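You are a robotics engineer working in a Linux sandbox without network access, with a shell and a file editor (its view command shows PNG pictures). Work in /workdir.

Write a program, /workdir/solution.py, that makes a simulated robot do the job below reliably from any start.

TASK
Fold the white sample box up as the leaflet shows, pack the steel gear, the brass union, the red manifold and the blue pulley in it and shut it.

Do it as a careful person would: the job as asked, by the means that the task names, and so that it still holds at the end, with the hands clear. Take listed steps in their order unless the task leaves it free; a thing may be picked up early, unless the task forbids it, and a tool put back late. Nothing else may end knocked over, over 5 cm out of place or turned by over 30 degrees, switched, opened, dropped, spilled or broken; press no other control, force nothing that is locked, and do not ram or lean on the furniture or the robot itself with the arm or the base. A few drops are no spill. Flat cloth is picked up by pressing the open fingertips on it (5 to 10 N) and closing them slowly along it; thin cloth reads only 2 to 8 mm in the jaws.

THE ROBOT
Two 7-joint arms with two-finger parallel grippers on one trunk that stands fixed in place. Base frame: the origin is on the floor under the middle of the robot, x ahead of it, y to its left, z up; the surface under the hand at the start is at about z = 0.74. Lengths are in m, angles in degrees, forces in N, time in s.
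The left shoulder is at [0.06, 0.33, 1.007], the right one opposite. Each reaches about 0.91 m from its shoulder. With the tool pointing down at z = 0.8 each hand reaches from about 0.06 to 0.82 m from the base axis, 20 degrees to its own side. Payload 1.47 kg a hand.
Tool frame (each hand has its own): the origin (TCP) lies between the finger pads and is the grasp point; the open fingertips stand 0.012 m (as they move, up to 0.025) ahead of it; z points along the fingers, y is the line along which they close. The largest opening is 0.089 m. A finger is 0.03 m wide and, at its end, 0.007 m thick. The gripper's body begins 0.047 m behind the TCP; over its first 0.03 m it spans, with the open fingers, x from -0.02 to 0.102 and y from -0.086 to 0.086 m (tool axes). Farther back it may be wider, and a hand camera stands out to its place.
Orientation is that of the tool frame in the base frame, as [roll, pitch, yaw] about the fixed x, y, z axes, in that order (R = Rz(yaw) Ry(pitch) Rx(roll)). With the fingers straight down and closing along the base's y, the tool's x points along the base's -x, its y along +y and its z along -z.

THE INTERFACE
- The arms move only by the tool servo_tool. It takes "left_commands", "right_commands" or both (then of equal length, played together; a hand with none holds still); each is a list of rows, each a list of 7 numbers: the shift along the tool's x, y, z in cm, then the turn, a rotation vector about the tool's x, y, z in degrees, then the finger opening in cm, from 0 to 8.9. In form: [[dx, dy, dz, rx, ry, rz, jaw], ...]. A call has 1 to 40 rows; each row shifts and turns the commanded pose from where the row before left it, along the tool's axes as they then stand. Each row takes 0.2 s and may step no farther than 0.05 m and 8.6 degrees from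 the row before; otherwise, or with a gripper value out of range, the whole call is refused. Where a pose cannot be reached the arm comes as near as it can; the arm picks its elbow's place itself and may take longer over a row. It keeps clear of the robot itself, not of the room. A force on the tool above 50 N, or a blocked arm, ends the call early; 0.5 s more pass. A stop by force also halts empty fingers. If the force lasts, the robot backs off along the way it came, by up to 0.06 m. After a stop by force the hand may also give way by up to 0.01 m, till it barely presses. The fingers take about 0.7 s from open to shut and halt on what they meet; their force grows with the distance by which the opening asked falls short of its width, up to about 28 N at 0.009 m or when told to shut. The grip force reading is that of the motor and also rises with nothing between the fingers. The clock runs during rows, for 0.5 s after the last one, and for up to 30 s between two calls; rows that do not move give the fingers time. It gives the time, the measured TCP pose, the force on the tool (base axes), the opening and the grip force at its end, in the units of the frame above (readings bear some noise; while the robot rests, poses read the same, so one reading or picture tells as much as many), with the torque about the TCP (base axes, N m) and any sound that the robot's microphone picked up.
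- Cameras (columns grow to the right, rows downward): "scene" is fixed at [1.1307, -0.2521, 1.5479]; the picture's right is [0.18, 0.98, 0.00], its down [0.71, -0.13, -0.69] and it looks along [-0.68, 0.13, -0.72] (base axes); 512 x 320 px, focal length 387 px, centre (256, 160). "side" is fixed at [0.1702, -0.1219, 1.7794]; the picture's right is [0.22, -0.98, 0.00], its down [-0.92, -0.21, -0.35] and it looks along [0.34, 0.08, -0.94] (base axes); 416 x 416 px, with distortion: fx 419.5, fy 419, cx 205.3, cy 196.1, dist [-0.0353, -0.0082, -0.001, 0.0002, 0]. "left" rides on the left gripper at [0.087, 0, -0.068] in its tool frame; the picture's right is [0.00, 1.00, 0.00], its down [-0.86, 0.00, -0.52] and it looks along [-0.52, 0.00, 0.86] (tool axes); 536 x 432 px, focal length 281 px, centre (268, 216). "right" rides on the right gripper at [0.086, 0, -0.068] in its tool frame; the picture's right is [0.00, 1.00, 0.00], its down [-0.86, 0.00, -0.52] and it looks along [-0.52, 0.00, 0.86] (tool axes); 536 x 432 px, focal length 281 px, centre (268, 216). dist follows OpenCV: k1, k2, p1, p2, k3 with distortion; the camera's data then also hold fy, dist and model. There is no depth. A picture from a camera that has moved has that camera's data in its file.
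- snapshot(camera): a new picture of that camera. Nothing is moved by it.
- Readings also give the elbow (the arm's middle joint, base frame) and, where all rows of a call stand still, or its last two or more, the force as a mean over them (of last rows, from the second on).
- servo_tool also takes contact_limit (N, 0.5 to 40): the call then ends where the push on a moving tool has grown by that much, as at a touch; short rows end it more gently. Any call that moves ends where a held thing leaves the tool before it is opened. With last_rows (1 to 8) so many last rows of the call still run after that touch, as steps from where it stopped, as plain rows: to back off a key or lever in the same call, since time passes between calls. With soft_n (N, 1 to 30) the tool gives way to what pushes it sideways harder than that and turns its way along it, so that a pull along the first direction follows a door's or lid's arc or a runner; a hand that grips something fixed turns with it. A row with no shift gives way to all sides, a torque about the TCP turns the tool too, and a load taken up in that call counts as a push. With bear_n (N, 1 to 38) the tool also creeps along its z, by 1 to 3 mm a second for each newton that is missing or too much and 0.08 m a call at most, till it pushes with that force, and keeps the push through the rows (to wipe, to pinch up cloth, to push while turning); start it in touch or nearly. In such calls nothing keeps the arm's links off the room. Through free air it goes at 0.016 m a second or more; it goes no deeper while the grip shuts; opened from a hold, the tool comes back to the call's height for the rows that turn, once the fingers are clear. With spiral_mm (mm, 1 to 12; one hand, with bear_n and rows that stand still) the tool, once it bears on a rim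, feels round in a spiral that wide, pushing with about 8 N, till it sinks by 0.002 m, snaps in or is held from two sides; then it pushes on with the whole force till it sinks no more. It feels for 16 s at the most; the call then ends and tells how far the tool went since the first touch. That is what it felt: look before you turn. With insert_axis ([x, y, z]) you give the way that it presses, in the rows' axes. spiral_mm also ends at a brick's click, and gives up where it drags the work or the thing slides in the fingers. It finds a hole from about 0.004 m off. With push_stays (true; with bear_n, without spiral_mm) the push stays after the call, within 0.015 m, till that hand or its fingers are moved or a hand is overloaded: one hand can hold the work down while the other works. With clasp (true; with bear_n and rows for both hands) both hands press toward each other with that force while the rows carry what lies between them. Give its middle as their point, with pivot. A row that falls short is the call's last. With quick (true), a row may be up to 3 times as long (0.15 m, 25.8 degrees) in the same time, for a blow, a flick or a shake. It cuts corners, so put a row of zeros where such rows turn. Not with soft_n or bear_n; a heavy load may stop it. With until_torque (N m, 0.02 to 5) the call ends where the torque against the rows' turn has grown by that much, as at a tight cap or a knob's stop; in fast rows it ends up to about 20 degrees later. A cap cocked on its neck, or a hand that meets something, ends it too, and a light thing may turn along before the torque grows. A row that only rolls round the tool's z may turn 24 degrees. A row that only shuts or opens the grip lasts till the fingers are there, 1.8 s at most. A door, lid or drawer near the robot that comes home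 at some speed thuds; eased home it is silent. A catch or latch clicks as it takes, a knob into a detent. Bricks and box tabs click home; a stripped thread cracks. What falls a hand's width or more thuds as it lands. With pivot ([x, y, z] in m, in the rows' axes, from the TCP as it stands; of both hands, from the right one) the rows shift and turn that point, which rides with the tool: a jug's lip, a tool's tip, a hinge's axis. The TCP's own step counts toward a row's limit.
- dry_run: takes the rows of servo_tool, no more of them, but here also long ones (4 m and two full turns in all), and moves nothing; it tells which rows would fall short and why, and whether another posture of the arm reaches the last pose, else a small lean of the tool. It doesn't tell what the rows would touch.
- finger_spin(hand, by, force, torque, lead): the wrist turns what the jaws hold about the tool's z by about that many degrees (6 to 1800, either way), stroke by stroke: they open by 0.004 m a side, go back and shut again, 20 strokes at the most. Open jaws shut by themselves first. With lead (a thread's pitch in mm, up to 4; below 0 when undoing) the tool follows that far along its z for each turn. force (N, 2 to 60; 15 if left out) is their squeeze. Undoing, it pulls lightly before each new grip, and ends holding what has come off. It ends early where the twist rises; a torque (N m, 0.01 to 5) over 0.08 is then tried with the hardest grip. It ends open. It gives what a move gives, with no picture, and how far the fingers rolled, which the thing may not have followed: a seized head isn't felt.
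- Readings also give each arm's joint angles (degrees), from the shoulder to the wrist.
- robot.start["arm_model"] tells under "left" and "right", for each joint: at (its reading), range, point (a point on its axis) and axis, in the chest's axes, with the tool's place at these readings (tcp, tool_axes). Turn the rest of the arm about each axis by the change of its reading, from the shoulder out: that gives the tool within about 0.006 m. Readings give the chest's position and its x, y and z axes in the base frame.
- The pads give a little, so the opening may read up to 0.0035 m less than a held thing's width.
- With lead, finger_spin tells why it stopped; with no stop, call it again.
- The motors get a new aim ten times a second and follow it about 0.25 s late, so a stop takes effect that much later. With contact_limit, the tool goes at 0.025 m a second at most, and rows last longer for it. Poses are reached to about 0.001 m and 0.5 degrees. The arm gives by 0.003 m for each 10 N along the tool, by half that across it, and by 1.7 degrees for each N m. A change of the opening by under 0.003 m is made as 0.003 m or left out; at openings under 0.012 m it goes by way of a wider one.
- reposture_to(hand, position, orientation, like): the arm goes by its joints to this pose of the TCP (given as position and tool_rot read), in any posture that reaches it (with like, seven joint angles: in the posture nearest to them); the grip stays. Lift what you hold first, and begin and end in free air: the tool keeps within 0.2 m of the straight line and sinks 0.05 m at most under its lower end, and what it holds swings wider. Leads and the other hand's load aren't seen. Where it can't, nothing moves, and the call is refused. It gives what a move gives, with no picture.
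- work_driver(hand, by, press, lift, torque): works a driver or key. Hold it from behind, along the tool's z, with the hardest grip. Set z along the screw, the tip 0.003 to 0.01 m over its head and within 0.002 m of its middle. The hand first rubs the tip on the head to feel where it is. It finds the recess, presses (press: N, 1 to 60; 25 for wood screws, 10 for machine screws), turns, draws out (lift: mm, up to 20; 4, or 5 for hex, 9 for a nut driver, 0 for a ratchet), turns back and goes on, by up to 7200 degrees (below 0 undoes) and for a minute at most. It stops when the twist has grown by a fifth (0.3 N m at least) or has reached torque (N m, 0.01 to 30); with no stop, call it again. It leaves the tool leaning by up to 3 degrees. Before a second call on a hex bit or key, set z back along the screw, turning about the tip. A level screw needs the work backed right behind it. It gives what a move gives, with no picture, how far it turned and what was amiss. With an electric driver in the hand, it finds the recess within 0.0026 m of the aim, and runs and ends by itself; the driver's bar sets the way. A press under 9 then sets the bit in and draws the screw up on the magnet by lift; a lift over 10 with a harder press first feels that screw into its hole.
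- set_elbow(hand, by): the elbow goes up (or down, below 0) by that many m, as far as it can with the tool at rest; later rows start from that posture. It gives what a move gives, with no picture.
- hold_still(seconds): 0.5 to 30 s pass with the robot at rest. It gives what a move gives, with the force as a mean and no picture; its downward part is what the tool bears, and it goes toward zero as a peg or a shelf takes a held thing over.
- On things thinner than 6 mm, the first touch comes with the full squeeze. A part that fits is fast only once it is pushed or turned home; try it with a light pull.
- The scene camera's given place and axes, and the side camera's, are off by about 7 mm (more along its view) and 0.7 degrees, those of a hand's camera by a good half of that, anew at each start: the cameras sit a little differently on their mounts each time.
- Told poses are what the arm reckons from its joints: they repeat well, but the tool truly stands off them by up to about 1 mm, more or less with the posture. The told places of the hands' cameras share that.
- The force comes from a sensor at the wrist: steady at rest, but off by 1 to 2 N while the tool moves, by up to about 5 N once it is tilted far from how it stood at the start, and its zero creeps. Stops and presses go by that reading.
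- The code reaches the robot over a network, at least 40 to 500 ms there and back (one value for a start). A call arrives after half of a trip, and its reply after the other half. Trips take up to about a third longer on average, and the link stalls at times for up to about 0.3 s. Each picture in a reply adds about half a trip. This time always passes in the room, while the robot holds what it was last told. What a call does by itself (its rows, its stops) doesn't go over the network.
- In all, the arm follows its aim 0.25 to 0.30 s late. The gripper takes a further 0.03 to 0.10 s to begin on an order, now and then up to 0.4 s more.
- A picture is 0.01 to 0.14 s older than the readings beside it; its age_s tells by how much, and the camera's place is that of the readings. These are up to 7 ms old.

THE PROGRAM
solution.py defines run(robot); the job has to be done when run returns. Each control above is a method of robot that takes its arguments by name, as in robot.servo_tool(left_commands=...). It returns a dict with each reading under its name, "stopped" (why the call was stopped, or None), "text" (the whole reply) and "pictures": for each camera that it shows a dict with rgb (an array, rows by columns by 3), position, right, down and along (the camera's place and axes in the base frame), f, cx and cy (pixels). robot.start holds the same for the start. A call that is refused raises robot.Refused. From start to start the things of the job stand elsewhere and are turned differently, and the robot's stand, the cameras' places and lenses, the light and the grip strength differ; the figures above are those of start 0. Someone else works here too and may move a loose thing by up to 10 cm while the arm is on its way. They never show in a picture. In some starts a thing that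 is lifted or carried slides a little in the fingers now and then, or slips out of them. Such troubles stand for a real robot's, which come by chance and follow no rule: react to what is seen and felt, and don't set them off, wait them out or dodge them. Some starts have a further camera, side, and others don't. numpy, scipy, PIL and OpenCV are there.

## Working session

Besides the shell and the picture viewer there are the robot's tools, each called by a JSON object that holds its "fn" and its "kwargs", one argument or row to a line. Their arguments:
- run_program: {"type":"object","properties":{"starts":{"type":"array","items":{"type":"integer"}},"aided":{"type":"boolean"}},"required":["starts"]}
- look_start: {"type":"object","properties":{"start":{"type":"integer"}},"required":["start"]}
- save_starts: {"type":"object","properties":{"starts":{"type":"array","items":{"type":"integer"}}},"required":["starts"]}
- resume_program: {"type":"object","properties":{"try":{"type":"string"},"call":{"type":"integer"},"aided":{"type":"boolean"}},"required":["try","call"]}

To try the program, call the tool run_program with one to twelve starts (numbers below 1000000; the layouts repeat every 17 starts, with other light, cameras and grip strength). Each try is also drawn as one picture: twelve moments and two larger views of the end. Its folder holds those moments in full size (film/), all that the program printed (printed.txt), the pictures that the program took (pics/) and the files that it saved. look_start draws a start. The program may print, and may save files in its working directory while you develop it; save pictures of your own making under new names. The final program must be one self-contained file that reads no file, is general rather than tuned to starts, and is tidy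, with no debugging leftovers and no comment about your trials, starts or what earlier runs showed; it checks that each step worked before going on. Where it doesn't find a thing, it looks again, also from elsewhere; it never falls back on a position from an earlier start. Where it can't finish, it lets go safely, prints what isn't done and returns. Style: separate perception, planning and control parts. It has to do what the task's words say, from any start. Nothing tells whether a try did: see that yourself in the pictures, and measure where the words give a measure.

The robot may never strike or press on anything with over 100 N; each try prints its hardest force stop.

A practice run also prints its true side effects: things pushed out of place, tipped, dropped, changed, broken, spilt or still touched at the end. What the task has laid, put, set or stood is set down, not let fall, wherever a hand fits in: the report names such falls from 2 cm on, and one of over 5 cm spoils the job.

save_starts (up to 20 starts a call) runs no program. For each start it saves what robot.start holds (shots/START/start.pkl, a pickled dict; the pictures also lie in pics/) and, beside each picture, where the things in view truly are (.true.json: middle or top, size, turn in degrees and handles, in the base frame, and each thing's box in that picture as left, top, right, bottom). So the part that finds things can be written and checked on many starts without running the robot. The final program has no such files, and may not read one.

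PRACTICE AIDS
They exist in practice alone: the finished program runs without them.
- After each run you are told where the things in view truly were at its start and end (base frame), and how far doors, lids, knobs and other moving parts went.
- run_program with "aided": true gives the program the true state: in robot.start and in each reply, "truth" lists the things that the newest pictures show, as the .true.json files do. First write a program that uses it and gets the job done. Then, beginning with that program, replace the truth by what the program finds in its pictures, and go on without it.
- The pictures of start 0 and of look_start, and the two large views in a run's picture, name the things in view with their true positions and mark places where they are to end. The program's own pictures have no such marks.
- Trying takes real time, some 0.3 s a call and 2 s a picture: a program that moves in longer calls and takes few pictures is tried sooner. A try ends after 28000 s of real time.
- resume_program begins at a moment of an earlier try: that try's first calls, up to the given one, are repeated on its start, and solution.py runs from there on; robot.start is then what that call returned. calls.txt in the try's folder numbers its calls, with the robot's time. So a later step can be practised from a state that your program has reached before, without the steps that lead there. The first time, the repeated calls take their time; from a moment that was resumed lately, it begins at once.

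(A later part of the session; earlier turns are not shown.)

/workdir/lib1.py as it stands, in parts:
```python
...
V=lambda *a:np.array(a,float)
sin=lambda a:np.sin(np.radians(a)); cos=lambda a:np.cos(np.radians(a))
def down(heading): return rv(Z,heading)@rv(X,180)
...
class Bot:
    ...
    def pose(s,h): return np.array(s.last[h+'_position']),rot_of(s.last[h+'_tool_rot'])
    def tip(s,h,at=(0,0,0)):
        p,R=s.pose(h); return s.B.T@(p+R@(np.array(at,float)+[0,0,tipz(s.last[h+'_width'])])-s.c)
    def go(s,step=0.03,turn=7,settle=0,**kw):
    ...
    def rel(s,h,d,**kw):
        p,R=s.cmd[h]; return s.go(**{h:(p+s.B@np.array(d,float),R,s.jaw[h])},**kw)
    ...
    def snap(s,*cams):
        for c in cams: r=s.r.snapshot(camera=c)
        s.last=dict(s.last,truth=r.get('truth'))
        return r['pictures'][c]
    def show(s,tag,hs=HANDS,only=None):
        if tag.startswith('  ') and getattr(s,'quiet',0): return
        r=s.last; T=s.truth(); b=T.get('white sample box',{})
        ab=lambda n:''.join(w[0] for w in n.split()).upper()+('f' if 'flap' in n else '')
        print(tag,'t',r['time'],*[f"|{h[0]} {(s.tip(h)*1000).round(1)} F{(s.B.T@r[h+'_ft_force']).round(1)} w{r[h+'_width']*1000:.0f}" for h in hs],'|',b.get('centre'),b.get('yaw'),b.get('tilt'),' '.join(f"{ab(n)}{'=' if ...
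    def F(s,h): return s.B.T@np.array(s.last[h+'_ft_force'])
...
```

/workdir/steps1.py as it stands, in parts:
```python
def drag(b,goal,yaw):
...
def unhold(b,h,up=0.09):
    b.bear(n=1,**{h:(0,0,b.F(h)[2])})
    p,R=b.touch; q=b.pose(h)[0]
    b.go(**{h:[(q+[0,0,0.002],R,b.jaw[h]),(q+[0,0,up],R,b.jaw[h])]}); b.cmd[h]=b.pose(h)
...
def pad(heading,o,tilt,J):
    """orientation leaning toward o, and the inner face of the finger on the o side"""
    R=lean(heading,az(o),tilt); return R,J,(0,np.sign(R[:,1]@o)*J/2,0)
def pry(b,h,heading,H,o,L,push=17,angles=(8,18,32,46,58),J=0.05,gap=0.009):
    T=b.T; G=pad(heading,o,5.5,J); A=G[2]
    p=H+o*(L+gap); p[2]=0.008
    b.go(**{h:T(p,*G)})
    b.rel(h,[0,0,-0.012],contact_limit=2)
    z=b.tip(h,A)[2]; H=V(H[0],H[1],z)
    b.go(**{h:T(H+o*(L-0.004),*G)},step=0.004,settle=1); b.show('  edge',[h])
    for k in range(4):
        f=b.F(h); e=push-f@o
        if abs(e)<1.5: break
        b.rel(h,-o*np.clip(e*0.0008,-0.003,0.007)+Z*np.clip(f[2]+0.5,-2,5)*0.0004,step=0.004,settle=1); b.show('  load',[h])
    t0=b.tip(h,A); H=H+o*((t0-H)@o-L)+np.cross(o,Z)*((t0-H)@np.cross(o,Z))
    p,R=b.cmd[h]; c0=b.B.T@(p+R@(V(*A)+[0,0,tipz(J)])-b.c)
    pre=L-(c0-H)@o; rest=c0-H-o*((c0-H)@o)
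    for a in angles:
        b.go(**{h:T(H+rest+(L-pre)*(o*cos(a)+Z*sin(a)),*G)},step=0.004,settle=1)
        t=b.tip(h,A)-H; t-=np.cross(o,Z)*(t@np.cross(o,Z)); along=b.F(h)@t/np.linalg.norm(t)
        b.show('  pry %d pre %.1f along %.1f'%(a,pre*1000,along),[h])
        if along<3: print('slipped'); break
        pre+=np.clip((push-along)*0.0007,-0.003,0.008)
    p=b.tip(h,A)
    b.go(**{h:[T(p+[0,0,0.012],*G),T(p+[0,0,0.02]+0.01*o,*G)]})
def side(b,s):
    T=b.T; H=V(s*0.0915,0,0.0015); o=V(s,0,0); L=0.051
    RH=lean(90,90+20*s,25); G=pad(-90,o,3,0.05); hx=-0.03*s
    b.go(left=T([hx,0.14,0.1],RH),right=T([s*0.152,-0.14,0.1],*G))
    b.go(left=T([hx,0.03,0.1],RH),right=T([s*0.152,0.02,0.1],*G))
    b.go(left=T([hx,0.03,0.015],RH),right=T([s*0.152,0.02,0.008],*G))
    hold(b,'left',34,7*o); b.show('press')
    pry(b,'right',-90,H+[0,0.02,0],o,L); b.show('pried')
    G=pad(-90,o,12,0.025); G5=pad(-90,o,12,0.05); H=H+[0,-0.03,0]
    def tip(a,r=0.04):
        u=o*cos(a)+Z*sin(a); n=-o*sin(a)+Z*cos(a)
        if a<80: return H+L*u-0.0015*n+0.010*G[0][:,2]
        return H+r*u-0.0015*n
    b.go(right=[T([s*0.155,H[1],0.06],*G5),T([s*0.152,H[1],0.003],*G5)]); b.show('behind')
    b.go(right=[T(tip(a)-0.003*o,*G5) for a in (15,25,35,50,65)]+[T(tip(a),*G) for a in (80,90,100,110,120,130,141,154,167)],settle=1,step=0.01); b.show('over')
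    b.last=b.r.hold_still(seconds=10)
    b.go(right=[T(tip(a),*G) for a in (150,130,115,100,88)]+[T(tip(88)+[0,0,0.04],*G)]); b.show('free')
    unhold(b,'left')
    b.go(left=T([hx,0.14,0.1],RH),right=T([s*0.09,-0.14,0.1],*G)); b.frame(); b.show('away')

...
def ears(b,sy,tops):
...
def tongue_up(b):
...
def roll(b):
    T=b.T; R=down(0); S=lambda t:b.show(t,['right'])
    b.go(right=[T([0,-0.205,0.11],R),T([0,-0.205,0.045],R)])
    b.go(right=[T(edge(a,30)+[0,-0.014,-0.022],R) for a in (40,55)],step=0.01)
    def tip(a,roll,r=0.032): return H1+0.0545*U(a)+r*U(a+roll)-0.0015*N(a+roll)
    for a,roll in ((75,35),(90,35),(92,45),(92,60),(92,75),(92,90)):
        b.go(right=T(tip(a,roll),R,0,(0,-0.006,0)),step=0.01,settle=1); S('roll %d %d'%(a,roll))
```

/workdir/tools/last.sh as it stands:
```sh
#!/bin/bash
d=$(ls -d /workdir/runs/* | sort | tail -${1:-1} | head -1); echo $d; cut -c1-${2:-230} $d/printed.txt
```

{"fn": "run_program", "kwargs": {
  "starts": [0],
  "aided": true
}}

```text
start 0: the program ran to its end; ended at 263 s after 133 calls; force stops 0; side effects: sample box is still touched; sample box inner is still touched; picture: runs/027_start0/film.png
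truly, at the start (base frame, m): white sample box middle [0.447, 0.0, 0.741], turned -10.0 degrees; steel gear middle [0.616, -0.354, 0.748], turned -10.0 degrees; white sample box inside top [0.447, 0.002, 0.743], turned -10.0 degrees; brass union middle [0.467, -0.336, 0.751], turned -12.0 degrees; red manifold middle [0.684, -0.426, 0.749], turned 4.0 degrees; blue pulley middle [0.608, -0.245, 0.749], turned -15.0 degrees; white sample box back wall middle [0.467, 0.121, 0.741], turned to -0.0 degrees (shut 90.0, open 0.0); white sample box right side middle [0.562, -0.02, 0.741], turned to 0.0 degrees (shut 90.0, open 0.0); white sample box left side middle [0.331, 0.02, 0.741], turned to 0.0 degrees (shut 90.0, open 0.0); white sample box front wall middle [0.426, -0.12, 0.741], turned to -0.0 degrees (shut 90.0, open 0.0); white sample box right back ear middle [0.583, 0.1, 0.741], turned to 0.0 degrees (shut 90.0, open 0.0); white sample box left back ear middle [0.352, 0.14, 0.741], turned to 0.0 degrees (shut 90.0, open 0.0); white sample box wall top middle [0.421, -0.149, 0.741], turned to -0.0 degrees (shut 90.0, open 0.0); white sample box right front ear middle [0.541, -0.14, 0.741], turned to -0.0 degrees (shut 90.0, open 0.0); white sample box left front ear middle [0.311, -0.1, 0.741], turned to -0.0 degrees (shut 90.0, open 0.0); white sample box inner wall middle [0.416, -0.177, 0.741], turned to -0.0 degrees (shut 90.0, open 0.0)
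truly, at the end (base frame, m): white sample box middle [0.478, 0.028, 0.741], turned -3.0 degrees; steel gear middle [0.616, -0.354, 0.748], turned -10.0 degrees; white sample box inside top [0.478, 0.029, 0.743], turned -3.0 degrees; brass union middle [0.467, -0.336, 0.751], turned -12.0 degrees; red manifold middle [0.684, -0.426, 0.749], turned 4.0 degrees; blue pulley middle [0.608, -0.245, 0.749], turned -15.0 degrees; white sample box inner wall middle [0.475, -0.038, 0.799], turned to 43.6 degrees (shut 90.0, open 0.0); white sample box wall top middle [0.474, -0.065, 0.795], turned to 40.8 degrees (shut 90.0, open 0.0); white sample box front wall middle [0.474, -0.068, 0.767], turned to 91.9 degrees (shut 90.0, open 0.0); white sample box back wall middle [0.484, 0.15, 0.741], turned to 0.0 degrees (shut 90.0, open 0.0); white sample box left back ear middle [0.417, 0.124, 0.77], turned to 88.6 degrees (shut 90.0, open 0.0); white sample box right back ear middle [0.55, 0.119, 0.771], turned to 86.4 degrees (shut 90.0, open 0.0); white sample box left front ear middle [0.407, -0.051, 0.769], turned to 113.4 degrees (shut 90.0, open 0.0); white sample box right front ear middle [0.541, -0.063, 0.771], turned to 100.6 degrees (shut 90.0, open 0.0); white sample box left side middle [0.384, 0.032, 0.767], turned to 84.6 degrees (shut 90.0, open 0.0); white sample box right side middle [0.574, 0.023, 0.767], turned to 80.7 degrees (shut 90.0, open 0.0)
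truly, parts that move: white sample box back wall turns from 90 (shut) to 0 (open) degrees: -0 at the start, -0 to -0 on the way, 0 at the end; white sample box right side turns from 90 (shut) to 0 (open) degrees: 0 at the start, 0 to 146.9 on the way, 80.7 at the end; white sample box left side turns from 90 (shut) to 0 (open) degrees: 0 at the start, 0 to 155.7 on the way, 84.6 at the end; white sample box front wall turns from 90 (shut) to 0 (open) degrees: -0 at the start, -0 to 92 on the way, 91.9 at the end; white sample box right back ear turns from 90 (shut) to 0 (open) degrees: 0 at the start, -28.2 to 163.8 on the way, 86.4 at the end; white sample box left back ear turns from 90 (shut) to 0 (open) degrees: 0 at the start, -61.9 to 168.9 on the way, 88.6 at the end; white sample box wall top turns from 90 (shut) to 0 (open) degrees: -0 at the start, -0 to 40.8 on the way, 40.8 at the end; white sample box right front ear turns from 90 (shut) to 0 (open) degrees: -0 at the start, -28.2 to 162 on the way, 100.6 at the end
13 RS=87 
behind t 107.0 |l [33.6 28.7  8.7] F[ 5.7  0.5 34.3] w0 |r [-127.9  -29.7    7.9] F[ 0.2  0.  -0.3] w50 | [0.477, 0.028, 0.741] -3.0 0 LS=20 RBE=-13 RFE=-13 RS=87 
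over t 111.3 |l [33.6 28.7  8.7] F[ 6.1  0.2 33. ] w0 |r [-44.1 -27.4  24. ] F[-11.5  -6.3  19. ] w28 | [0.476, 0.028, 0.741] -3.0 0 LBE=-24 LFE=-25 LS=146 RBE=-13 RFE=-13 RS=87 
free t 124.1 |l [33.3 28.7  8.7] F[ 5.3  0.7 33.9] w0 |r [-82.3 -29.9  84.3] F[ 0.4  0.  -0.3] w26 | [0.476, 0.028, 0.741] -3.0 0 LBE=-34 LFE=-34 LS=92 RBE=-13 RFE=-13 RS=87 
away t 129.1 |l [ 28.6 139.5  99.6] F[ 0.1 -0.2 -0.1] w0 |r [ -80.2 -138.8  103. ] F[ 0.3  0.  -0.5] w26 | [0.474, 0.029, 0.742] -3.0 0 LBE=-34 LFE=-34 LS=92 RBE=-13 RFE~-13 RS~87 
ears t 171.5 |l [ -1.7 140.  100.8] F[0.4 0.2 0. ] w0 |r [  -1.  -138.7  101. ] F[-0.   0.1 -0.3] w0 | [0.476, 0.028, 0.742] -3.0 0 LBE=-34 LFE=89 LS~92 RBE=-13 RFE=85 RS~87 
ears t 213.5 |l [ -0.2 138.5  99.4] F[ 0.2 -0.2 -0.1] w0 |r [   0.2 -139.5  100.3] F[0.5 0.  0.6] w0 | [0.476, 0.028, 0.742] -3.0 0 LBE=89 LFE=89 LS~92 RBE=86 RFE=85 RS~87 
held t 226.4 |l [ 0.8 48.1  8. ] F[-2.8  4.9 33.7] w0 |r [   0.1 -187.1   14.4] F[ 0.  -0.1  0. ] w50 | [0.477, 0.028, 0.741] -3.0 0 LFE=89 LS=85 RFE=85 RS=80 
pried t 239.9 |l [ 1.3 48.7  8. ] F[-2.1  5.6 33.5] w0 |r [   1.2 -166.9   63.5] F[0.1 0.2 0. ] w50 | [0.478, 0.028, 0.741] -3.0 0 IW=14 LFE=89 LS=85 RFE=85 RS=80 WT=1 
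raise t 248.4 |r [  0.8 -82.8  93.1] F[-0.8 -1.6  0.6] w50 | [0.478, 0.028, 0.741] -3.0 0 FW=68 IW=28 LFE=89 LS=85 RFE=85 RS=80 WT=10 
free t 249.9 |r [   0.6 -138.   113.7] F[-0.   0.1 -0.1] w50 | [0.478, 0.028, 0.741] -3.0 0 FW=31 IW=16 LFE=89 LS=85 RFE=85 RS=80 WT=3 
roll 75 35 t 256.7 |r [   1.3 -108.7   84.4] F[-0.6 -1.3  0.2] w0 | [0.478, 0.028, 0.741] -3.0 0 FW=80 IW=23 LFE=89 LS=85 RFE=87 RS=80 WT=8 
roll 90 35 t 258.2 |r [  1.6 -87.3  82.7] F[ 0.2 -2.2  0.2] w0 | [0.478, 0.028, 0.741] -3.0 0 FW=91 IW=26 LFE=91 LS=85 RFE=91 RS=80 WT=10 
roll 92 45 t 259.3 |r [  1.8 -80.4  78.5] F[ 0.2 -3.3  0.8] w0 | [0.478, 0.028, 0.741] -3.0 0 FW=91 IW=32 LFE=102 LS=85 RFE=95 RS=80 WT=14 
roll 92 60 t 260.4 |r [  1.8 -75.   73.3] F[-0.9 -4.   3.3] w0 | [0.478, 0.028, 0.741] -3.0 0 FW=92 IW=38 LFE=113 LS=85 RFE=101 RS=80 WT=18 
roll 92 75 t 261.6 |r [  1.5 -70.6  66.5] F[-1.2 -2.8  4.3] w0 | [0.478, 0.028, 0.741] -3.0 0 FW=92 IW=40 LFE=114 LS=85 RFE=101 RS=80 WT=31 
roll 92 90 t 262.7 |r [  1.6 -68.5  60.1] F[-1.8 -1.9  7. ] w0 | [0.478, 0.028, 0.741] -3.0 0 FW=92 IW=44 LFE=114 LS=85 RFE=100 RS=81 WT=40
```

```bash
cd /workdir && python3 - <<'EOF'
s=open('steps1.py').read()
s=s.replace('''[T(tip(a),*G) for a in (80,90,100,110,120,130,141,154,167)],settle=1,step=0.01); b.show('over')
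''','''[T(tip(a),*G) for a in (80,90,100,110,120)]+[T(tip(a,0.044),*G) for a in (130,141,152,162)],settle=1,step=0.01); b.show('over',['right'])
    for k in range(8):
        t=b.tip('right',G[2])-H; a=np.degrees(np.arctan2(t[2],t@o))+np.degrees(0.0015/0.044); f=b.F('right')
        print('a %.1f r %.1f'%(a,np.hypot(t[2],t@o)*1000))
        if a>156 or np.linalg.norm(f)>32: break
        b.rel('right',0.0025*(-o*sin(a)+Z*cos(a)),settle=3); b.show('over',['right'])
''')
s=s.replace("b.last=b.r.hold_still(seconds=10)","b.last=b.r.hold_still(seconds=10); b.show('held',['right'])")
s+='''
def pinch(b):
    T=b.T; R=down(0); S=lambda t:b.show(t,['right'])
    H3=V(0,-0.0898,0.0526)
    def G(a,r,back=-0.0985):
        p=H3+r*V(0,cos(a),-sin(a))+0.0015*V(0,sin(a),cos(a)); J=p[1]-back
        return T(p,R,J,(0,-J/2,0))
    b.go(right=G(-12,0.032,-0.108),step=0.003,settle=2); S('open')
    for a in (5,20,35,50,65,80):
        b.go(right=G(a,0.032,-0.103 if a<10 else -0.0985),step=0.004,settle=1); S('down %d'%a)
    b.go(right=T([0,-0.0932,0.018],R,0.0),step=0.004,settle=4); S('shut')
'''
open('steps1.py','w').write(s)
EOF
cat > exp.py <<'EOF'
def run(robot):
    b=Bot(robot); b.quiet=1
    drag(b,(0.475,0.03),0)
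    side(b,1); side(b,-1)
    ears(b,-1,(155,)); b.show('ears'); ears(b,1,(155,)); b.show('ears')
    b.hide=('LBE','RBE')
    tongue_up(b); roll(b); pinch(b)
    b.snap('scene','right')
EOF
cat lib1.py steps1.py exp.py > solution.py
```

```text
(no output)
```

{"fn": "run_program", "kwargs": {
  "starts": [0],
  "aided": true
}}

```text
start 0: the program ran to its end; ended at 275 s after 142 calls; force stops 0; side effects: sample box is still touched; sample box front is still touched; sample box inner is still touched; picture: runs/028_start0/film.png
truly, at the start (base frame, m): white sample box middle [0.447, 0.0, 0.741], turned -10.0 degrees; steel gear middle [0.616, -0.354, 0.748], turned -10.0 degrees; white sample box inside top [0.447, 0.002, 0.743], turned -10.0 degrees; brass union middle [0.467, -0.336, 0.751], turned -12.0 degrees; red manifold middle [0.684, -0.426, 0.749], turned 4.0 degrees; blue pulley middle [0.608, -0.245, 0.749], turned -15.0 degrees; white sample box back wall middle [0.467, 0.121, 0.741], turned to -0.0 degrees (shut 90.0, open 0.0); white sample box right side middle [0.562, -0.02, 0.741], turned to 0.0 degrees (shut 90.0, open 0.0); white sample box left side middle [0.331, 0.02, 0.741], turned to 0.0 degrees (shut 90.0, open 0.0); white sample box front wall middle [0.426, -0.12, 0.741], turned to -0.0 degrees (shut 90.0, open 0.0); white sample box right back ear middle [0.583, 0.1, 0.741], turned to 0.0 degrees (shut 90.0, open 0.0); white sample box left back ear middle [0.352, 0.14, 0.741], turned to 0.0 degrees (shut 90.0, open 0.0); white sample box wall top middle [0.421, -0.149, 0.741], turned to -0.0 degrees (shut 90.0, open 0.0); white sample box right front ear middle [0.541, -0.14, 0.741], turned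 to -0.0 degrees (shut 90.0, open 0.0); white sample box left front ear middle [0.311, -0.1, 0.741], turned to -0.0 degrees (shut 90.0, open 0.0); white sample box inner wall middle [0.416, -0.177, 0.741], turned to -0.0 degrees (shut 90.0, open 0.0)
truly, at the end (base frame, m): white sample box middle [0.479, 0.027, 0.741], turned -3.0 degrees; steel gear middle [0.616, -0.354, 0.748], turned -10.0 degrees; white sample box inside top [0.479, 0.029, 0.743], turned -3.0 degrees; brass union middle [0.467, -0.336, 0.751], turned -12.0 degrees; red manifold middle [0.684, -0.426, 0.749], turned 4.0 degrees; blue pulley middle [0.608, -0.245, 0.749], turned -15.0 degrees; white sample box wall top middle [0.474, -0.067, 0.792], turned to 95.1 degrees (shut 90.0, open 0.0); white sample box inner wall middle [0.475, -0.055, 0.769], turned to 65.0 degrees (shut 90.0, open 0.0); white sample box front wall middle [0.474, -0.07, 0.767], turned to 88.8 degrees (shut 90.0, open 0.0); white sample box right front ear middle [0.536, -0.07, 0.767], turned to 89.6 degrees (shut 90.0, open 0.0); white sample box back wall middle [0.485, 0.149, 0.741], turned to 0.0 degrees (shut 90.0, open 0.0); white sample box right back ear middle [0.547, 0.121, 0.767], turned to 80.3 degrees (shut 90.0, open 0.0); white sample box right side middle [0.57, 0.022, 0.767], turned to 90.1 degrees (shut 90.0, open 0.0); white sample box left front ear middle [0.356, -0.089, 0.743], turned to 0.0 degrees (shut 90.0, open 0.0); white sample box left side middle [0.362, 0.033, 0.743], turned to 3.1 degrees (shut 90.0, open 0.0); white sample box left back ear middle [0.368, 0.155, 0.743], turned to 0.0 degrees (shut 90.0, open 0.0)
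truly, parts that move: white sample box back wall turns from 90 (shut) to 0 (open) degrees: -0 at the start, -0 to -0 on the way, 0 at the end; white sample box right side turns from 90 (shut) to 0 (open) degrees: 0 at the start, 0 to 159.1 on the way, 90.1 at the end; white sample box left side turns from 90 (shut) to 0 (open) degrees: 0 at the start, 0 to 12.7 on the way, 3.1 at the end; white sample box front wall turns from 90 (shut) to 0 (open) degrees: -0 at the start, -0 to 92.1 on the way, 88.8 at the end; white sample box right back ear turns from 90 (shut) to 0 (open) degrees: 0 at the start, -72.7 to 154.1 on the way, 80.3 at the end; white sample box left back ear turns from 90 (shut) to 0 (open) degrees: 0 at the start, 0 to 0 on the way, 0 at the end; white sample box wall top turns from 90 (shut) to 0 (open) degrees: -0 at the start, -0 to 97.1 on the way, 95.1 at the end; white sample box right front ear turns from 90 (shut) to 0 (open) degrees: -0 at the start, -72.7 to 154.9 on the way, 89.6 at the end
.742] -3.0 0 LS~3 RBE=80 RFE=81 RS~95 WT=1 
held t 224.2 |l [ 1.4 49.   8.2] F[-3.3  5.1 33.9] w0 |r [  -0.  -187.2   15.2] F[ 0.1  0.1 -0.2] w50 | [0.478, 0.027, 0.741] -3.0 0 LS=3 RFE=81 RS=88 WT=1 
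pried t 237.8 |l [ 1.9 49.6  8.1] F[-2.2  6.6 33.9] w0 |r [   1.8 -164.9   63.8] F[ 0.1  0.1 -0.4] w50 | [0.479, 0.028, 0.741] -3.0 0 IW=16 LS=3 RFE=81 RS=88 WT=2 
raise t 246.3 |r [  1.2 -82.4  93.5] F[ 0.3 -1.6  1. ] w50 | [0.479, 0.027, 0.741] -3.0 0 FW=67 IW=29 LS=3 RFE=87 RS=86 WT=10 
free t 248.7 |r [   1.3 -137.6  113.4] F[0.1 0.2 0. ] w50 | [0.479, 0.027, 0.741] -3.0 0 FW=31 IW=17 LS=3 RFE=81 RS=86 WT=3 
roll 75 35 t 254.7 |r [   1.4 -107.5   84.3] F[-0.4 -1.3 -0.1] w0 | [0.479, 0.027, 0.741] -3.0 0 FW=80 IW=24 LS=3 RFE=88 RS=85 WT=7 
roll 90 35 t 256.2 |r [  1.8 -86.   82.5] F[ 0.2 -2.1  0.4] w0 | [0.479, 0.027, 0.741] -3.0 0 FW=90 IW=27 LS=3 RFE=90 RS=85 WT=10 
roll 92 45 t 257.3 |r [  1.6 -79.7  78.7] F[-0.2 -3.3  1.3] w0 | [0.479, 0.027, 0.741] -3.0 0 FW=91 IW=32 LS=3 RFE=102 RS=85 WT=13 
roll 92 60 t 258.4 |r [  1.7 -74.2  73.2] F[-0.8 -3.5  3.7] w0 | [0.479, 0.027, 0.741] -3.0 0 FW=92 IW=39 LS=3 RFE=113 RS=84 WT=18 
roll 92 75 t 259.6 |r [  1.6 -69.6  66. ] F[-1.5 -2.9  4.2] w0 | [0.479, 0.027, 0.741] -3.0 0 FW=92 IW=41 LS=3 RFE=114 RS=84 WT=31 
roll 92 90 t 260.7 |r [  1.8 -67.3  59. ] F[-0.5 -1.7  5. ] w0 | [0.479, 0.027, 0.741] -3.0 0 FW=92 IW=41 LS=3 RFE=111 RS=84 WT=45 
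open t 263.1 |r [  2.1 -82.1  62.9] F[0.6 1.2 3.1] w49 | [0.479, 0.027, 0.741] -3.0 0 FW=89 IW=38 LS=3 RFE=91 RS=85 WT=46 
down 5 t 264.6 |r [  2.  -79.3  52.9] F[-0.   0.6  3.5] w46 | [0.479, 0.027, 0.741] -3.0 0 FW=89 IW=41 LS=3 RFE=92 RS=85 WT=56 
down 20 t 265.9 |r [  2.2 -78.7  44.9] F[-0.6 -0.5  4.8] w39 | [0.479, 0.027, 0.741] -3.0 0 FW=91 IW=43 LS=3 RFE=95 RS=86 WT=65 
down 35 t 267.5 |r [  2.8 -80.1  39.5] F[ 1.1 -0.   1.4] w36 | [0.479, 0.027, 0.741] -3.0 0 FW=91 IW=51 LS=3 RFE=94 RS=87 WT=68 STOP stopped in row 3 (right hand): the held thing left the tool; the comma
down 50 t 269.1 |r [  1.7 -83.1  31.6] F[2.  0.1 4.2] w31 | [0.479, 0.027, 0.741] -3.0 0 FW=91 IW=58 LS=3 RFE=93 RS=88 WT=77 
down 65 t 270.4 |r [  1.4 -86.4  27.2] F[ 0.7 -1.3  5.3] w24 | [0.479, 0.027, 0.741] -3.0 0 FW=90 IW=58 LS=3 RFE=92 RS=89 WT=90 
down 80 t 272.3 |r [  1.2 -89.5  25.2] F[1.  0.4 7.6] w20 | [0.479, 0.027, 0.741] -3.0 0 FW=89 IW=61 LS=3 RFE=90 RS=90 WT=97 
shut t 274.2 |r [  1.1 -90.2  25.5] F[-3.5 -0.1 15.1] w19 | [0.479, 0.027, 0.741] -3.0 0 FW=89 IW=65 LS=3 RFE=90 RS=90 WT=95
```

```bash
cd /workdir && tools/last.sh 1 170| head -34
```

```text
/workdir/runs/028_start0
dragged t 20.0 |l [ -9.6 244.9  78.8] F[-0.2 -0.  -0.1] w89 |r [  6.7 -16.1  78.6] F[ 0.   0.  -0.3] w89 | [0.473, 0.029, 0.742] -2.0 0  
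press t 33.6 |l [-29.4  29.5   8.6] F[-7.9  0.7 33.3] w0 |r [126.2  19.2   9.6] F[-0.1  0.1 -0.1] w50 | [0.474, 0.028, 0.741] -2.0 0  
pried t 49.2 |l [-30.   28.7   8.6] F[-8.4 -0.4 33.3] w0 |r [105.4  16.8  61.8] F[-0.   0.2 -0.2] w50 | [0.473, 0.027, 0.741] -2.0 0 RS=22 
behind t 50.8 |l [-29.9  28.7   8.6] F[-9.1  0.1 34.4] w0 |r [127.5 -29.4   9.3] F[-0.2  0.4  0.3] w50 | [0.473, 0.027, 0.741] -3.0 0 RS=22 
over t 55.1 |r [ 46.3 -30.3  28.5] F[ 6.3 -2.6 12. ] w26 | [0.473, 0.027, 0.741] -3.0 0 RBE=-16 RFE=-16 RS=143 
a 145.1 r 41.1
over t 56.7 |r [ 44.  -30.2  26.5] F[ 5.6 -2.7 12. ] w26 | [0.473, 0.027, 0.741] -3.0 0 RBE=-28 RFE=-28 RS=147 
a 149.2 r 41.9
over t 58.2 |r [ 42.8 -30.3  24.3] F[ 5.5 -2.8 12. ] w26 | [0.473, 0.027, 0.741] -3.0 0 RBE=-42 RFE=-42 RS=151 
a 152.6 r 41.8
over t 59.7 |r [ 39.4 -30.   19.9] F[ 3.9 -2.6 10.1] w26 | [0.473, 0.027, 0.741] -3.0 0 RBE=-70 RFE=-70 RS=158 
a 160.1 r 43.0
held t 70.4 |r [ 39.  -30.   19.6] F[ 3.6 -2.6 10. ] w26 | [0.473, 0.027, 0.741] -3.0 0 RBE=-73 RFE=-73 RS=159 
free t 72.5 |l [-29.2  29.    8.6] F[-7.  -0.5 32.3] w0 |r [ 82.  -30.7  83.4] F[-0.3  0.1 -0.1] w25 | [0.473, 0.027, 0.741] -3.0 0 RBE=-41 RFE=-41 RS=95 
away t 76.7 |l [-31.4 139.9 100.5] F[-0.5 -0.  -0.1] w0 |r [  79.8 -138.   101.4] F[ 0.1  0.2 -0.3] w25 | [0.472, 0.028, 0.742] -3.0 0 RBE=-41 RFE=-41 RS=95 
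press t 90.4 |l [32.2 28.4  8.5] F[ 1.3  0.9 34.3] w0 |r [-127.2   19.6    8.2] F[ 0.  -0.1 -0.2] w50 | [0.475, 0.027, 0.741] -3.0 0 RBE=-41 RFE=-41 RS=95 
slipped
pried t 104.2 |l [35.3 28.9  8.7] F[ 5.7 -0.5 33.6] w0 |r [-101.3   20.2   45.5] F[ 0.4  0.1 -0.2] w50 | [0.478, 0.027, 0.741] -2.0 0 LS=3 RBE=-41 RFE=-41 RS=95 
behind t 106.0 |l [35.3 28.9  8.7] F[ 5.5 -0.3 33.3] w0 |r [-127.4  -30.4    7.6] F[ 0.3  0.1 -0.3] w50 | [0.478, 0.027, 0.741] -2.0 0 LS=3 RBE=-41 RFE=-41 RS=95 
over t 110.3 |r [-36.9 -30.2  19.5] F[ 0.4  0.1 -0.3] w25 | [0.478, 0.027, 0.741] -2.0 0 LS=3 RBE=-41 RFE=-41 RS=95 
a 162.1 r 45.0
held t 121.0 |r [-37.1 -30.2  19.6] F[ 0.4 -0.1 -0.2] w25 | [0.478, 0.027, 0.741] -2.0 0 LS=3 RBE=-41 RFE=-41 RS=95 
free t 123.3 |l [34.4 28.7  8.6] F[ 4.6  0.2 33.9] w0 |r [-82.3 -30.1  83.9] F[ 0.3 -0.1 -0.3] w25 | [0.478, 0.027, 0.741] -2.0 0 LS=3 RBE=-41 RFE=-41 RS=95 
away t 127.5 |l [ 28.7 139.3 101.3] F[ 0.2 -0.2  0. ] w0 |r [ -83.3 -138.5  102.7] F[ 0.5 -0.3 -0.5] w25 | [0.476, 0.028, 0.742] -2.0 0 LS=3 RBE=-41 RFE~-41 RS=95 
ears t 169.8 |l [ -2.5 140.3  99.4] F[-0.2  0.1  0. ] w0 |r [   2.9 -138.4   99.7] F[-0.   0.2 -0.2] w0 | [0.477, 0.028, 0.742] -3.0 0 LS~3 RBE=-41 RFE=81 RS~95 WT=1 
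ears t 211.4 |l [  0.  139.3  99.2] F[-0.2 -0.1  0. ] w0 |r [  -0.1 -140.   100.3] F[ 0.3 -0.1 -0.2] w0 | [0.477, 0.028, 0.742] -3.0 0 LS~3 RBE=80 RFE=81 RS~95 WT=1 
held t 224.2 |l [ 1.4 49.   8.2] F[-3.3  5.1 33.9] w0 |r [  -0.  -187.2   15.2] F[ 0.1  0.1 -0.2] w50 | [0.478, 0.027, 0.741] -3.0 0 LS=3 RFE=81 RS=88 WT=1 
pried t 237.8 |l [ 1.9 49.6  8.1] F[-2.2  6.6 33.9] w0 |r [   1.8 -164.9   63.8] F[ 0.1  0.1 -0.4] w50 | [0.479, 0.028, 0.741] -3.0 0 IW=16 LS=3 RFE=81 RS=88 WT=2 
raise t 246.3 |r [  1.2 -82.4  93.5] F[ 0.3 -1.6  1. ] w50 | [0.479, 0.027, 0.741] -3.0 0 FW=67 IW=29 LS=3 RFE=87 RS=86 WT=10 
free t 248.7 |r [   1.3 -137.6  113.4] F[0.1 0.2 0. ] w50 | [0.479, 0.027, 0.741] -3.0 0 FW=31 IW=17 LS=3 RFE=81 RS=86 WT=3 
roll 75 35 t 254.7 |r [   1.4 -107.5   84.3] F[-0.4 -1.3 -0.1] w0 | [0.479, 0.027, 0.741] -3.0 0 FW=80 IW=24 LS=3 RFE=88 RS=85 WT=7 
roll 90 35 t 256.2 |r [  1.8 -86.   82.5] F[ 0.2 -2.1  0.4] w0 | [0.479, 0.027, 0.741] -3.0 0 FW=90 IW=27 LS=3 RFE=90 RS=85 WT=10 
roll 92 45 t 257.3 |r [  1.6 -79.7  78.7] F[-0.2 -3.3  1.3] w0 | [0.479, 0.027, 0.741] -3.0 0 FW=91 IW=32 LS=3 RFE=102 RS=85 WT=13 
```

```bash
cd /workdir && python3 - <<'EOF'
s=open('steps1.py').read()
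s=s.replace("G=pad(heading,o,5.5,J)","G=pad(heading,o,8,J)")
s=s.replace("b.show('  pry %d pre %.1f along %.1f'%(a,pre*1000,along),[h])","b.show('  pry %d pre %.1f along %.1f tilt %.1f'%(a,pre*1000,along,np.degrees(np.arcsin(-(b.B.T@b.pose(h)[1])[:,2]@o))),[h])")
s=s.replace('''    for a in (5,20,35,50,65,80):
        b.go(right=G(a,0.032,-0.103 if a<10 else -0.0985),step=0.004,settle=1); S('down %d'%a)
    b.go(right=T([0,-0.0932,0.018],R,0.0),step=0.004,settle=4); S('shut')
''','''    for a in (5,20,35,50,60):
        b.go(right=G(a,0.036,-0.103 if a<10 else -0.0985),step=0.004,settle=1); S('down %d'%a)
    z=b.tip('right')[2]
    for J in (0.022,0.017,0.013,0.009,0.0):
        z+=np.clip(b.F('right')[2]+1,-2,6)*0.0004
        b.go(right=T([0,-0.098+max(J,0.009)/2,z],R,J),step=0.002,settle=2); S('shut %d f %.0f'%(J*1000,b.last['right_finger_force']))
    b.go(right=T([0,-0.0932,z],R,0.04),settle=2); S('opened')
    b.rel('right',[0,0,0.08]); unhold(b,'left'); S('up')
''')
open('steps1.py','w').write(s)
EOF
cat > exp.py <<'EOF'
def run(robot):
    b=Bot(robot)
    drag(b,(0.475,0.03),0)
    side(b,1); side(b,-1)
    ears(b,-1,(166,)); b.show('ears'); ears(b,1,(160,)); b.show('ears')
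    b.hide=('LBE','RBE')
    tongue_up(b); roll(b); pinch(b)
    b.snap('scene','right')
EOF
cat lib1.py steps1.py exp.py > solution.py
```

```text
(no output)
```

{"fn": "run_program", "kwargs": {
  "starts": [0],
  "aided": true
}}

```text
start 0: the program ran to its end; ended at 291 s after 152 calls; force stops 0; side effects: none; picture: runs/029_start0/film.png
truly, at the start (base frame, m): white sample box middle [0.447, 0.0, 0.741], turned -10.0 degrees; steel gear middle [0.616, -0.354, 0.748], turned -10.0 degrees; white sample box inside top [0.447, 0.002, 0.743], turned -10.0 degrees; brass union middle [0.467, -0.336, 0.751], turned -12.0 degrees; red manifold middle [0.684, -0.426, 0.749], turned 4.0 degrees; blue pulley middle [0.608, -0.245, 0.749], turned -15.0 degrees; white sample box back wall middle [0.467, 0.121, 0.741], turned to -0.0 degrees (shut 90.0, open 0.0); white sample box right side middle [0.562, -0.02, 0.741], turned to 0.0 degrees (shut 90.0, open 0.0); white sample box left side middle [0.331, 0.02, 0.741], turned to 0.0 degrees (shut 90.0, open 0.0); white sample box front wall middle [0.426, -0.12, 0.741], turned to -0.0 degrees (shut 90.0, open 0.0); white sample box right back ear middle [0.583, 0.1, 0.741], turned to 0.0 degrees (shut 90.0, open 0.0); white sample box left back ear middle [0.352, 0.14, 0.741], turned to 0.0 degrees (shut 90.0, open 0.0); white sample box wall top middle [0.421, -0.149, 0.741], turned to -0.0 degrees (shut 90.0, open 0.0); white sample box right front ear middle [0.541, -0.14, 0.741], turned to -0.0 degrees (shut 90.0, open 0.0); white sample box left front ear middle [0.311, -0.1, 0.741], turned to -0.0 degrees (shut 90.0, open 0.0); white sample box inner wall middle [0.416,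 -0.177, 0.741], turned to -0.0 degrees (shut 90.0, open 0.0)
truly, at the end (base frame, m): white sample box middle [0.477, 0.029, 0.742], turned -3.0 degrees; steel gear middle [0.616, -0.354, 0.748], turned -10.0 degrees; white sample box inside top [0.477, 0.03, 0.743], turned -3.0 degrees; brass union middle [0.467, -0.336, 0.751], turned -12.0 degrees; red manifold middle [0.684, -0.426, 0.749], turned 4.0 degrees; blue pulley middle [0.608, -0.245, 0.749], turned -15.0 degrees; white sample box inner wall middle [0.471, -0.077, 0.803], turned to 34.9 degrees (shut 90.0, open 0.0); white sample box wall top middle [0.47, -0.098, 0.785], turned to 56.0 degrees (shut 90.0, open 0.0); white sample box front wall middle [0.471, -0.084, 0.762], turned to 51.9 degrees (shut 90.0, open 0.0); white sample box right back ear middle [0.545, 0.122, 0.767], turned to 82.9 degrees (shut 90.0, open 0.0); white sample box left back ear middle [0.419, 0.128, 0.767], turned to 84.2 degrees (shut 90.0, open 0.0); white sample box right front ear middle [0.534, -0.069, 0.767], turned to 87.4 degrees (shut 90.0, open 0.0); white sample box left front ear middle [0.41, -0.062, 0.767], turned to 87.6 degrees (shut 90.0, open 0.0); white sample box back wall middle [0.483, 0.151, 0.742], turned to 0.0 degrees (shut 90.0, open 0.0); white sample box right side middle [0.568, 0.024, 0.767], turned to 90.0 degrees (shut 90.0, open 0.0); white sample box left side middle [0.386, 0.033, 0.767], turned to 90.3 degrees (shut 90.0, open 0.0)
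truly, parts that move: white sample box back wall turns from 90 (shut) to 0 (open) degrees: -0 at the start, -0 to -0 on the way, 0 at the end; white sample box right side turns from 90 (shut) to 0 (open) degrees: 0 at the start, 0 to 158.6 on the way, 90 at the end; white sample box left side turns from 90 (shut) to 0 (open) degrees: 0 at the start, 0 to 155.3 on the way, 90.3 at the end; white sample box front wall turns from 90 (shut) to 0 (open) degrees: -0 at the start, -0 to 90.6 on the way, 51.9 at the end; white sample box right back ear turns from 90 (shut) to 0 (open) degrees: 0 at the start, -71.3 to 158.4 on the way, 82.9 at the end; white sample box left back ear turns from 90 (shut) to 0 (open) degrees: 0 at the start, -60.5 to 160.8 on the way, 84.2 at the end; white sample box wall top turns from 90 (shut) to 0 (open) degrees: -0 at the start, -0 to 97.8 on the way, 56 at the end; white sample box right front ear turns from 90 (shut) to 0 (open) degrees: -0 at the start, -71.3 to 165.4 on the way, 87.4 at the end
=89 RS=88 WT=8 
roll 90 35 t 261.1 |r [ -0.1 -86.6  82. ] F[ 0.  -2.6  0.2] w0 | [0.479, 0.029, 0.741] -3.0 0 FW=90 IW=27 LFE=90 LS=86 RFE=90 RS=88 WT=10 
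roll 92 45 t 262.2 |r [  0.3 -80.5  78.4] F[-0.4 -4.   1.4] w0 | [0.479, 0.029, 0.741] -3.0 0 FW=90 IW=33 LFE=90 LS=86 RFE=90 RS=88 WT=14 
roll 92 60 t 263.3 |r [  0.6 -74.6  72.4] F[-1.7 -4.1  2.9] w0 | [0.479, 0.029, 0.741] -3.0 0 FW=91 IW=38 LFE=91 LS=86 RFE=90 RS=88 WT=23 
roll 92 75 t 264.5 |r [  0.7 -70.7  65.5] F[-0.  -3.2  3.9] w0 | [0.479, 0.029, 0.741] -3.0 0 FW=91 IW=38 LFE=91 LS=86 RFE=90 RS=88 WT=36 
roll 92 90 t 265.6 |r [  1.  -68.1  58.6] F[-0.9 -1.6  4.8] w0 | [0.479, 0.029, 0.741] -3.0 0 FW=90 IW=38 LFE=92 LS=86 RFE=90 RS=88 WT=49 
open t 267.9 |r [  0.6 -82.3  61.3] F[-0.8  1.   3. ] w49 | [0.479, 0.029, 0.741] -3.0 0 FW=89 IW=36 LFE=90 LS=86 RFE=90 RS=88 WT=50 
down 5 t 269.4 |r [  0.3 -78.3  52.2] F[-0.8 -0.2  3.4] w49 | [0.479, 0.029, 0.741] -3.0 0 FW=90 IW=37 LFE=93 LS=86 RFE=90 RS=88 WT=58 
down 20 t 271.5 |r [  0.4 -77.4  42.5] F[-0.3 -1.1  3.6] w42 | [0.479, 0.029, 0.741] -3.0 0 FW=90 IW=38 LFE=94 LS=87 RFE=90 RS=88 WT=72 
down 35 t 273.1 |r [  1.  -79.   34.8] F[-0.1  0.2  3.5] w40 | [0.479, 0.029, 0.741] -3.0 0 FW=90 IW=38 LFE=94 LS=88 RFE=90 RS=89 WT=83 
down 50 t 274.4 |r [  1.6 -81.6  27.9] F[-0.1 -0.2  4.3] w34 | [0.479, 0.029, 0.741] -3.0 0 FW=90 IW=38 LFE=93 LS=90 RFE=90 RS=90 WT=95 
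down 60 t 275.8 |r [  1.6 -84.4  25. ] F[ 0.  -0.8  6.3] w29 | [0.479, 0.029, 0.741] -3.0 0 FW=90 IW=44 LFE=92 LS=90 RFE=90 RS=90 WT=98 
shut 22 f 4 t 277.5 |r [  0.3 -87.2  26.1] F[ 1.8  1.5 -1. ] w24 | [0.479, 0.029, 0.741] -3.0 0 FW=90 IW=53 LFE=91 LS=90 RFE=90 RS=90 WT=97 
shut 17 f 6 t 279.0 |r [  0.2 -89.6  26.3] F[-1.   2.1 -0.7] w19 | [0.479, 0.028, 0.741] -3.0 0 FW=90 IW=60 LFE=90 LS=90 RFE=90 RS=90 WT=97 
shut 13 f 14 t 280.5 |r [  0.3 -90.5  26.4] F[-0.3  4.  -1.5] w18 | [0.479, 0.028, 0.741] -3.0 0 FW=89 IW=63 LFE=90 LS=90 RFE=90 RS=90 WT=97 
shut 9 f 21 t 282.1 |r [  0.3 -90.7  26.4] F[-0.6  5.8 -0.5] w18 | [0.479, 0.028, 0.741] -3.0 0 FW=89 IW=64 LFE=90 LS=90 RFE=90 RS=90 WT=96 
shut 0 f 22 t 283.4 |r [  0.3 -91.   26.4] F[-0.4  5.4 -0.1] w18 | [0.479, 0.028, 0.741] -3.0 0 FW=89 IW=64 LFE=90 LS=90 RFE=90 RS=90 WT=96 
opened t 285.4 |r [  0.6 -93.3  27.2] F[0.5 1.4 2.7] w40 | [0.479, 0.028, 0.741] -3.0 0 FW=88 IW=52 LFE=90 LS=90 RFE=90 RS=90 WT=92 
up t 290.1 |r [  1.4 -94.1 105.4] F[-0.   0.1 -0.1] w40 | [0.477, 0.029, 0.742] -3.0 0 FW=52 IW=35 LFE=88 LS=90 RFE=87 RS=90 WT=56
```

```bash
cd /workdir && tools/last.sh 1 170| grep -E "pry|load|edge|^a |ears|held|raise"
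```

```text
  edge t 37.5 |r [117.5  20.5   5.6] F[5.4 1.2 0. ] w51 | [0.474, 0.029, 0.741] -2.0 0 RS=2 
  load t 38.8 |r [116.1  20.1   8.5] F[13.2  3.3 -0.5] w53 | [0.474, 0.029, 0.741] -2.0 0 RS=5 
  load t 40.0 |r [115.1  18.9   9.7] F[15.5  3.2 -0.3] w53 | [0.473, 0.028, 0.741] -2.0 0 RS=7 
  pry 8 pre 11.5 along 14.0 tilt 6.6 t 41.4 |r [114.   18.2  13.6] F[14.4  1.8 -1. ] w53 | [0.473, 0.028, 0.741] -2.0 0 RS=12 
  pry 18 pre 13.6 along 14.1 tilt 6.4 t 43.3 |r [111.5  18.   20.8] F[14.7  1.   0.9] w53 | [0.473, 0.028, 0.741] -3.0 0 RS=20 
  pry 32 pre 15.7 along 14.6 tilt 6.2 t 44.8 |r [106.6  18.1  30.2] F[15.1  0.6  3.4] w53 | [0.472, 0.028, 0.741] -3.0 0 RS=32 
  pry 46 pre 17.4 along 15.2 tilt 5.9 t 46.3 |r [100.6  18.3  38. ] F[14.4  0.2  7. ] w53 | [0.472, 0.028, 0.741] -3.0 0 RS=43 
  pry 58 pre 18.6 along 15.3 tilt 5.8 t 47.6 |r [95.  18.3 42.9] F[13.2 -0.6  9.1] w53 | [0.472, 0.028, 0.741] -3.0 0 RS=52 
a 145.3 r 41.6
a 149.4 r 41.3
a 151.5 r 40.7
a 158.7 r 41.8
held t 70.7 |r [ 39.8 -29.4  19.7] F[ 3.4 -2.   9.5] w26 | [0.473, 0.028, 0.741] -3.0 0 RBE=-71 RFE=-71 RS=159 
  edge t 96.1 |r [-114.7   20.8    4.2] F[-2.3  1.  -0.4] w50 | [0.474, 0.028, 0.741] -3.0 0 RBE=-40 RFE=-40 RS=95 
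  load t 97.5 |r [-113.7   21.2    3.9] F[-10.8  -1.    2.7] w52 | [0.474, 0.028, 0.741] -3.0 0 RBE=-40 RFE=-40 RS=95 
  load t 98.8 |r [-113.    21.2    3.8] F[-15.2  -0.8   0.9] w53 | [0.474, 0.028, 0.741] -3.0 0 RBE=-40 RFE=-40 RS=95 
  load t 100.5 |r [-112.5   20.9    3.9] F[-16.5  -1.    1.7] w53 | [0.475, 0.028, 0.741] -3.0 0 RBE=-40 RFE=-40 RS=95 
  pry 8 pre 12.2 along 15.9 tilt 6.7 t 101.8 |r [-111.8   20.6    7.6] F[-16.   -0.4  -0.8] w53 | [0.475, 0.028, 0.741] -3.0 0 LS=5 RBE=-40 RFE=-40 RS=95 
  pry 18 pre 13.0 along 16.5 tilt 6.6 t 103.2 |r [-109.9   20.5   14.1] F[-17.1  -2.   -0.8] w53 | [0.476, 0.028, 0.741] -3.0 0 LS=12 RBE=-40 RFE=-40 RS=95 
  pry 32 pre 13.4 along 17.6 tilt 6.5 t 104.7 |r [-106.4   20.5   22.7] F[-18.4  -2.6   1.8] w54 | [0.477, 0.028, 0.741] -3.0 0 LS=22 RBE=-40 RFE=-40 RS=95 
  pry 46 pre 12.9 along 18.6 tilt 6.4 t 106.2 |r [-99.7  20.6  33.8] F[-18.   -4.5   7.3] w54 | [0.477, 0.028, 0.741] -3.0 0 LS=37 RBE=-40 RFE=-40 RS=95 
  pry 58 pre 11.8 along 18.8 tilt 6.5 t 107.8 |r [-91.6  21.2  42.2] F[-15.9  -6.1  11.5] w54 | [0.477, 0.028, 0.741] -3.0 0 LS=50 RBE=-40 RFE=-40 RS=95 
a 151.5 r 44.9
a 156.1 r 45.1
held t 127.1 |r [-37.5 -28.1  21.4] F[-3.9 -1.2  7. ] w26 | [0.477, 0.028, 0.741] -3.0 0 LBE=-60 LFE=-60 LS=155 RBE=-40 RFE=-40 RS=95 
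ears t 175.8 |l [ -0.7 139.3 100.1] F[-0.4 -0.1  0. ] w0 |r [   1.1 -139.3   99.1] F[-0.   0.1 -0.4] w0 | [0.476, 0.029, 0.742] -3.0 0 LBE=-33 LFE=87 LS~85 RBE=-40 RFE=87
ears t 217.1 |l [ -0.  138.2 100. ] F[ 0.2 -0.3  0. ] w0 |r [  -0.6 -141.3   99.1] F[ 0.4 -0.1  0.3] w0 | [0.477, 0.029, 0.742] -3.0 0 LBE=84 LFE=87 LS~86 RBE=83 RFE=87 R
held t 229.9 |l [ 1.6 48.   8. ] F[-2.3  4.6 35.1] w0 |r [  -0.4 -186.6   13.9] F[ 0.2  0.  -0.1] w50 | [0.478, 0.029, 0.741] -3.0 0 LFE=87 LS=86 RFE=87 RS=88 
  edge t 234.0 |r [   0.9 -178.3    3.8] F[ 0.3 -7.9  2.8] w51 | [0.478, 0.029, 0.741] -3.0 0 LFE=87 LS=86 RFE=87 RS=88 
  load t 235.3 |r [   0.8 -177.5    3.9] F[  0.4 -12.9   1.1] w52 | [0.478, 0.029, 0.741] -3.0 0 LFE=87 LS=86 RFE=87 RS=88 
  pry 8 pre 8.2 along 12.6 tilt 7.2 t 236.7 |r [   0.8 -176.9    9.6] F[  0.4 -12.6   0.5] w52 | [0.478, 0.029, 0.741] -3.0 0 IW=3 LFE=87 LS=86 RFE=87 RS=88 WT=3 
  pry 18 pre 9.2 along 14.1 tilt 7.1 t 238.0 |r [   0.8 -175.3   17.1] F[  0.  -14.1   1.8] w52 | [0.478, 0.029, 0.741] -3.0 0 IW=7 LFE=87 LS=86 RFE=87 RS=88 WT=7 
  pry 32 pre 9.1 along 14.7 tilt 6.9 t 239.5 |r [   0.9 -171.1   26.9] F[ -1.6 -14.6   3.8] w53 | [0.478, 0.029, 0.741] -3.0 0 IW=14 LFE=87 LS=86 RFE=87 RS=88 WT=13 
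  pry 46 pre 8.6 along 14.6 tilt 6.9 t 241.0 |r [   1.  -163.6   38.1] F[ -1.4 -13.3   7.1] w52 | [0.478, 0.029, 0.741] -3.0 0 IW=27 LFE=87 LS=86 RFE=87 RS=88 WT=15 
  pry 56 pre 8.2 along 14.5 tilt 7.0 t 242.4 |r [   1.  -156.6   44.4] F[ -2.7 -11.7   9.3] w52 | [0.478, 0.029, 0.741] -3.0 0 IW=39 LFE=87 LS=86 RFE=87 RS=88 WT=15 
raise t 251.9 |r [  0.6 -82.7  92. ] F[-0.8 -1.6  0.9] w50 | [0.479, 0.029, 0.741] -3.0 0 FW=68 IW=28 LFE=87 LS=86 RFE=87 RS=88 WT=10 
```

```bash
cd /workdir && grep -n " 27[0-9]\.[0-9] s" runs/029_start0/calls.txt; cat > exp.py <<'EOF'
def run(robot):
    b=Bot(robot); b.hide=('LBE','RBE')
    T=b.T; R=down(0); S=lambda t:b.show(t+' f%.0f'%b.last['right_finger_force'],['right'])
    H3=V(0,-0.0898,0.0526)
    def G(a,r,back=-0.0985):
        p=H3+r*V(0,cos(a),-sin(a))+0.0015*V(0,sin(a),cos(a)); J=p[1]-back
        return T(p,R,J,(0,-J/2,0))
    for a in (40,50,60,68):
        b.go(right=G(a,0.045),step=0.004,settle=1); S('down %d'%a)
    z=b.tip('right')[2]
    for J in (0.022,0.017,0.013,0.009,0.0):
        z+=np.clip(b.F('right')[2]+1,-2,6)*0.0004
        b.go(right=T([0,-0.098+max(J,0.009)/2,z],R,J),step=0.002,settle=2); S('shut %d'%(J*1000))
    print(b.last['text'][-400:])
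    b.snap('right')
    b.go(right=T([0,-0.0932,z],R,0.04),settle=2); S('opened')
    b.rel('right',[0,0,0.08]); S('up')
EOF
cat lib1.py steps1.py exp.py > solution.py
```

```text
138:138 271.5 s servo_tool
139:139 273.1 s servo_tool
140:140 274.4 s servo_tool
141:141 275.8 s servo_tool
142:142 277.5 s servo_tool
143:143 279.0 s servo_tool
```

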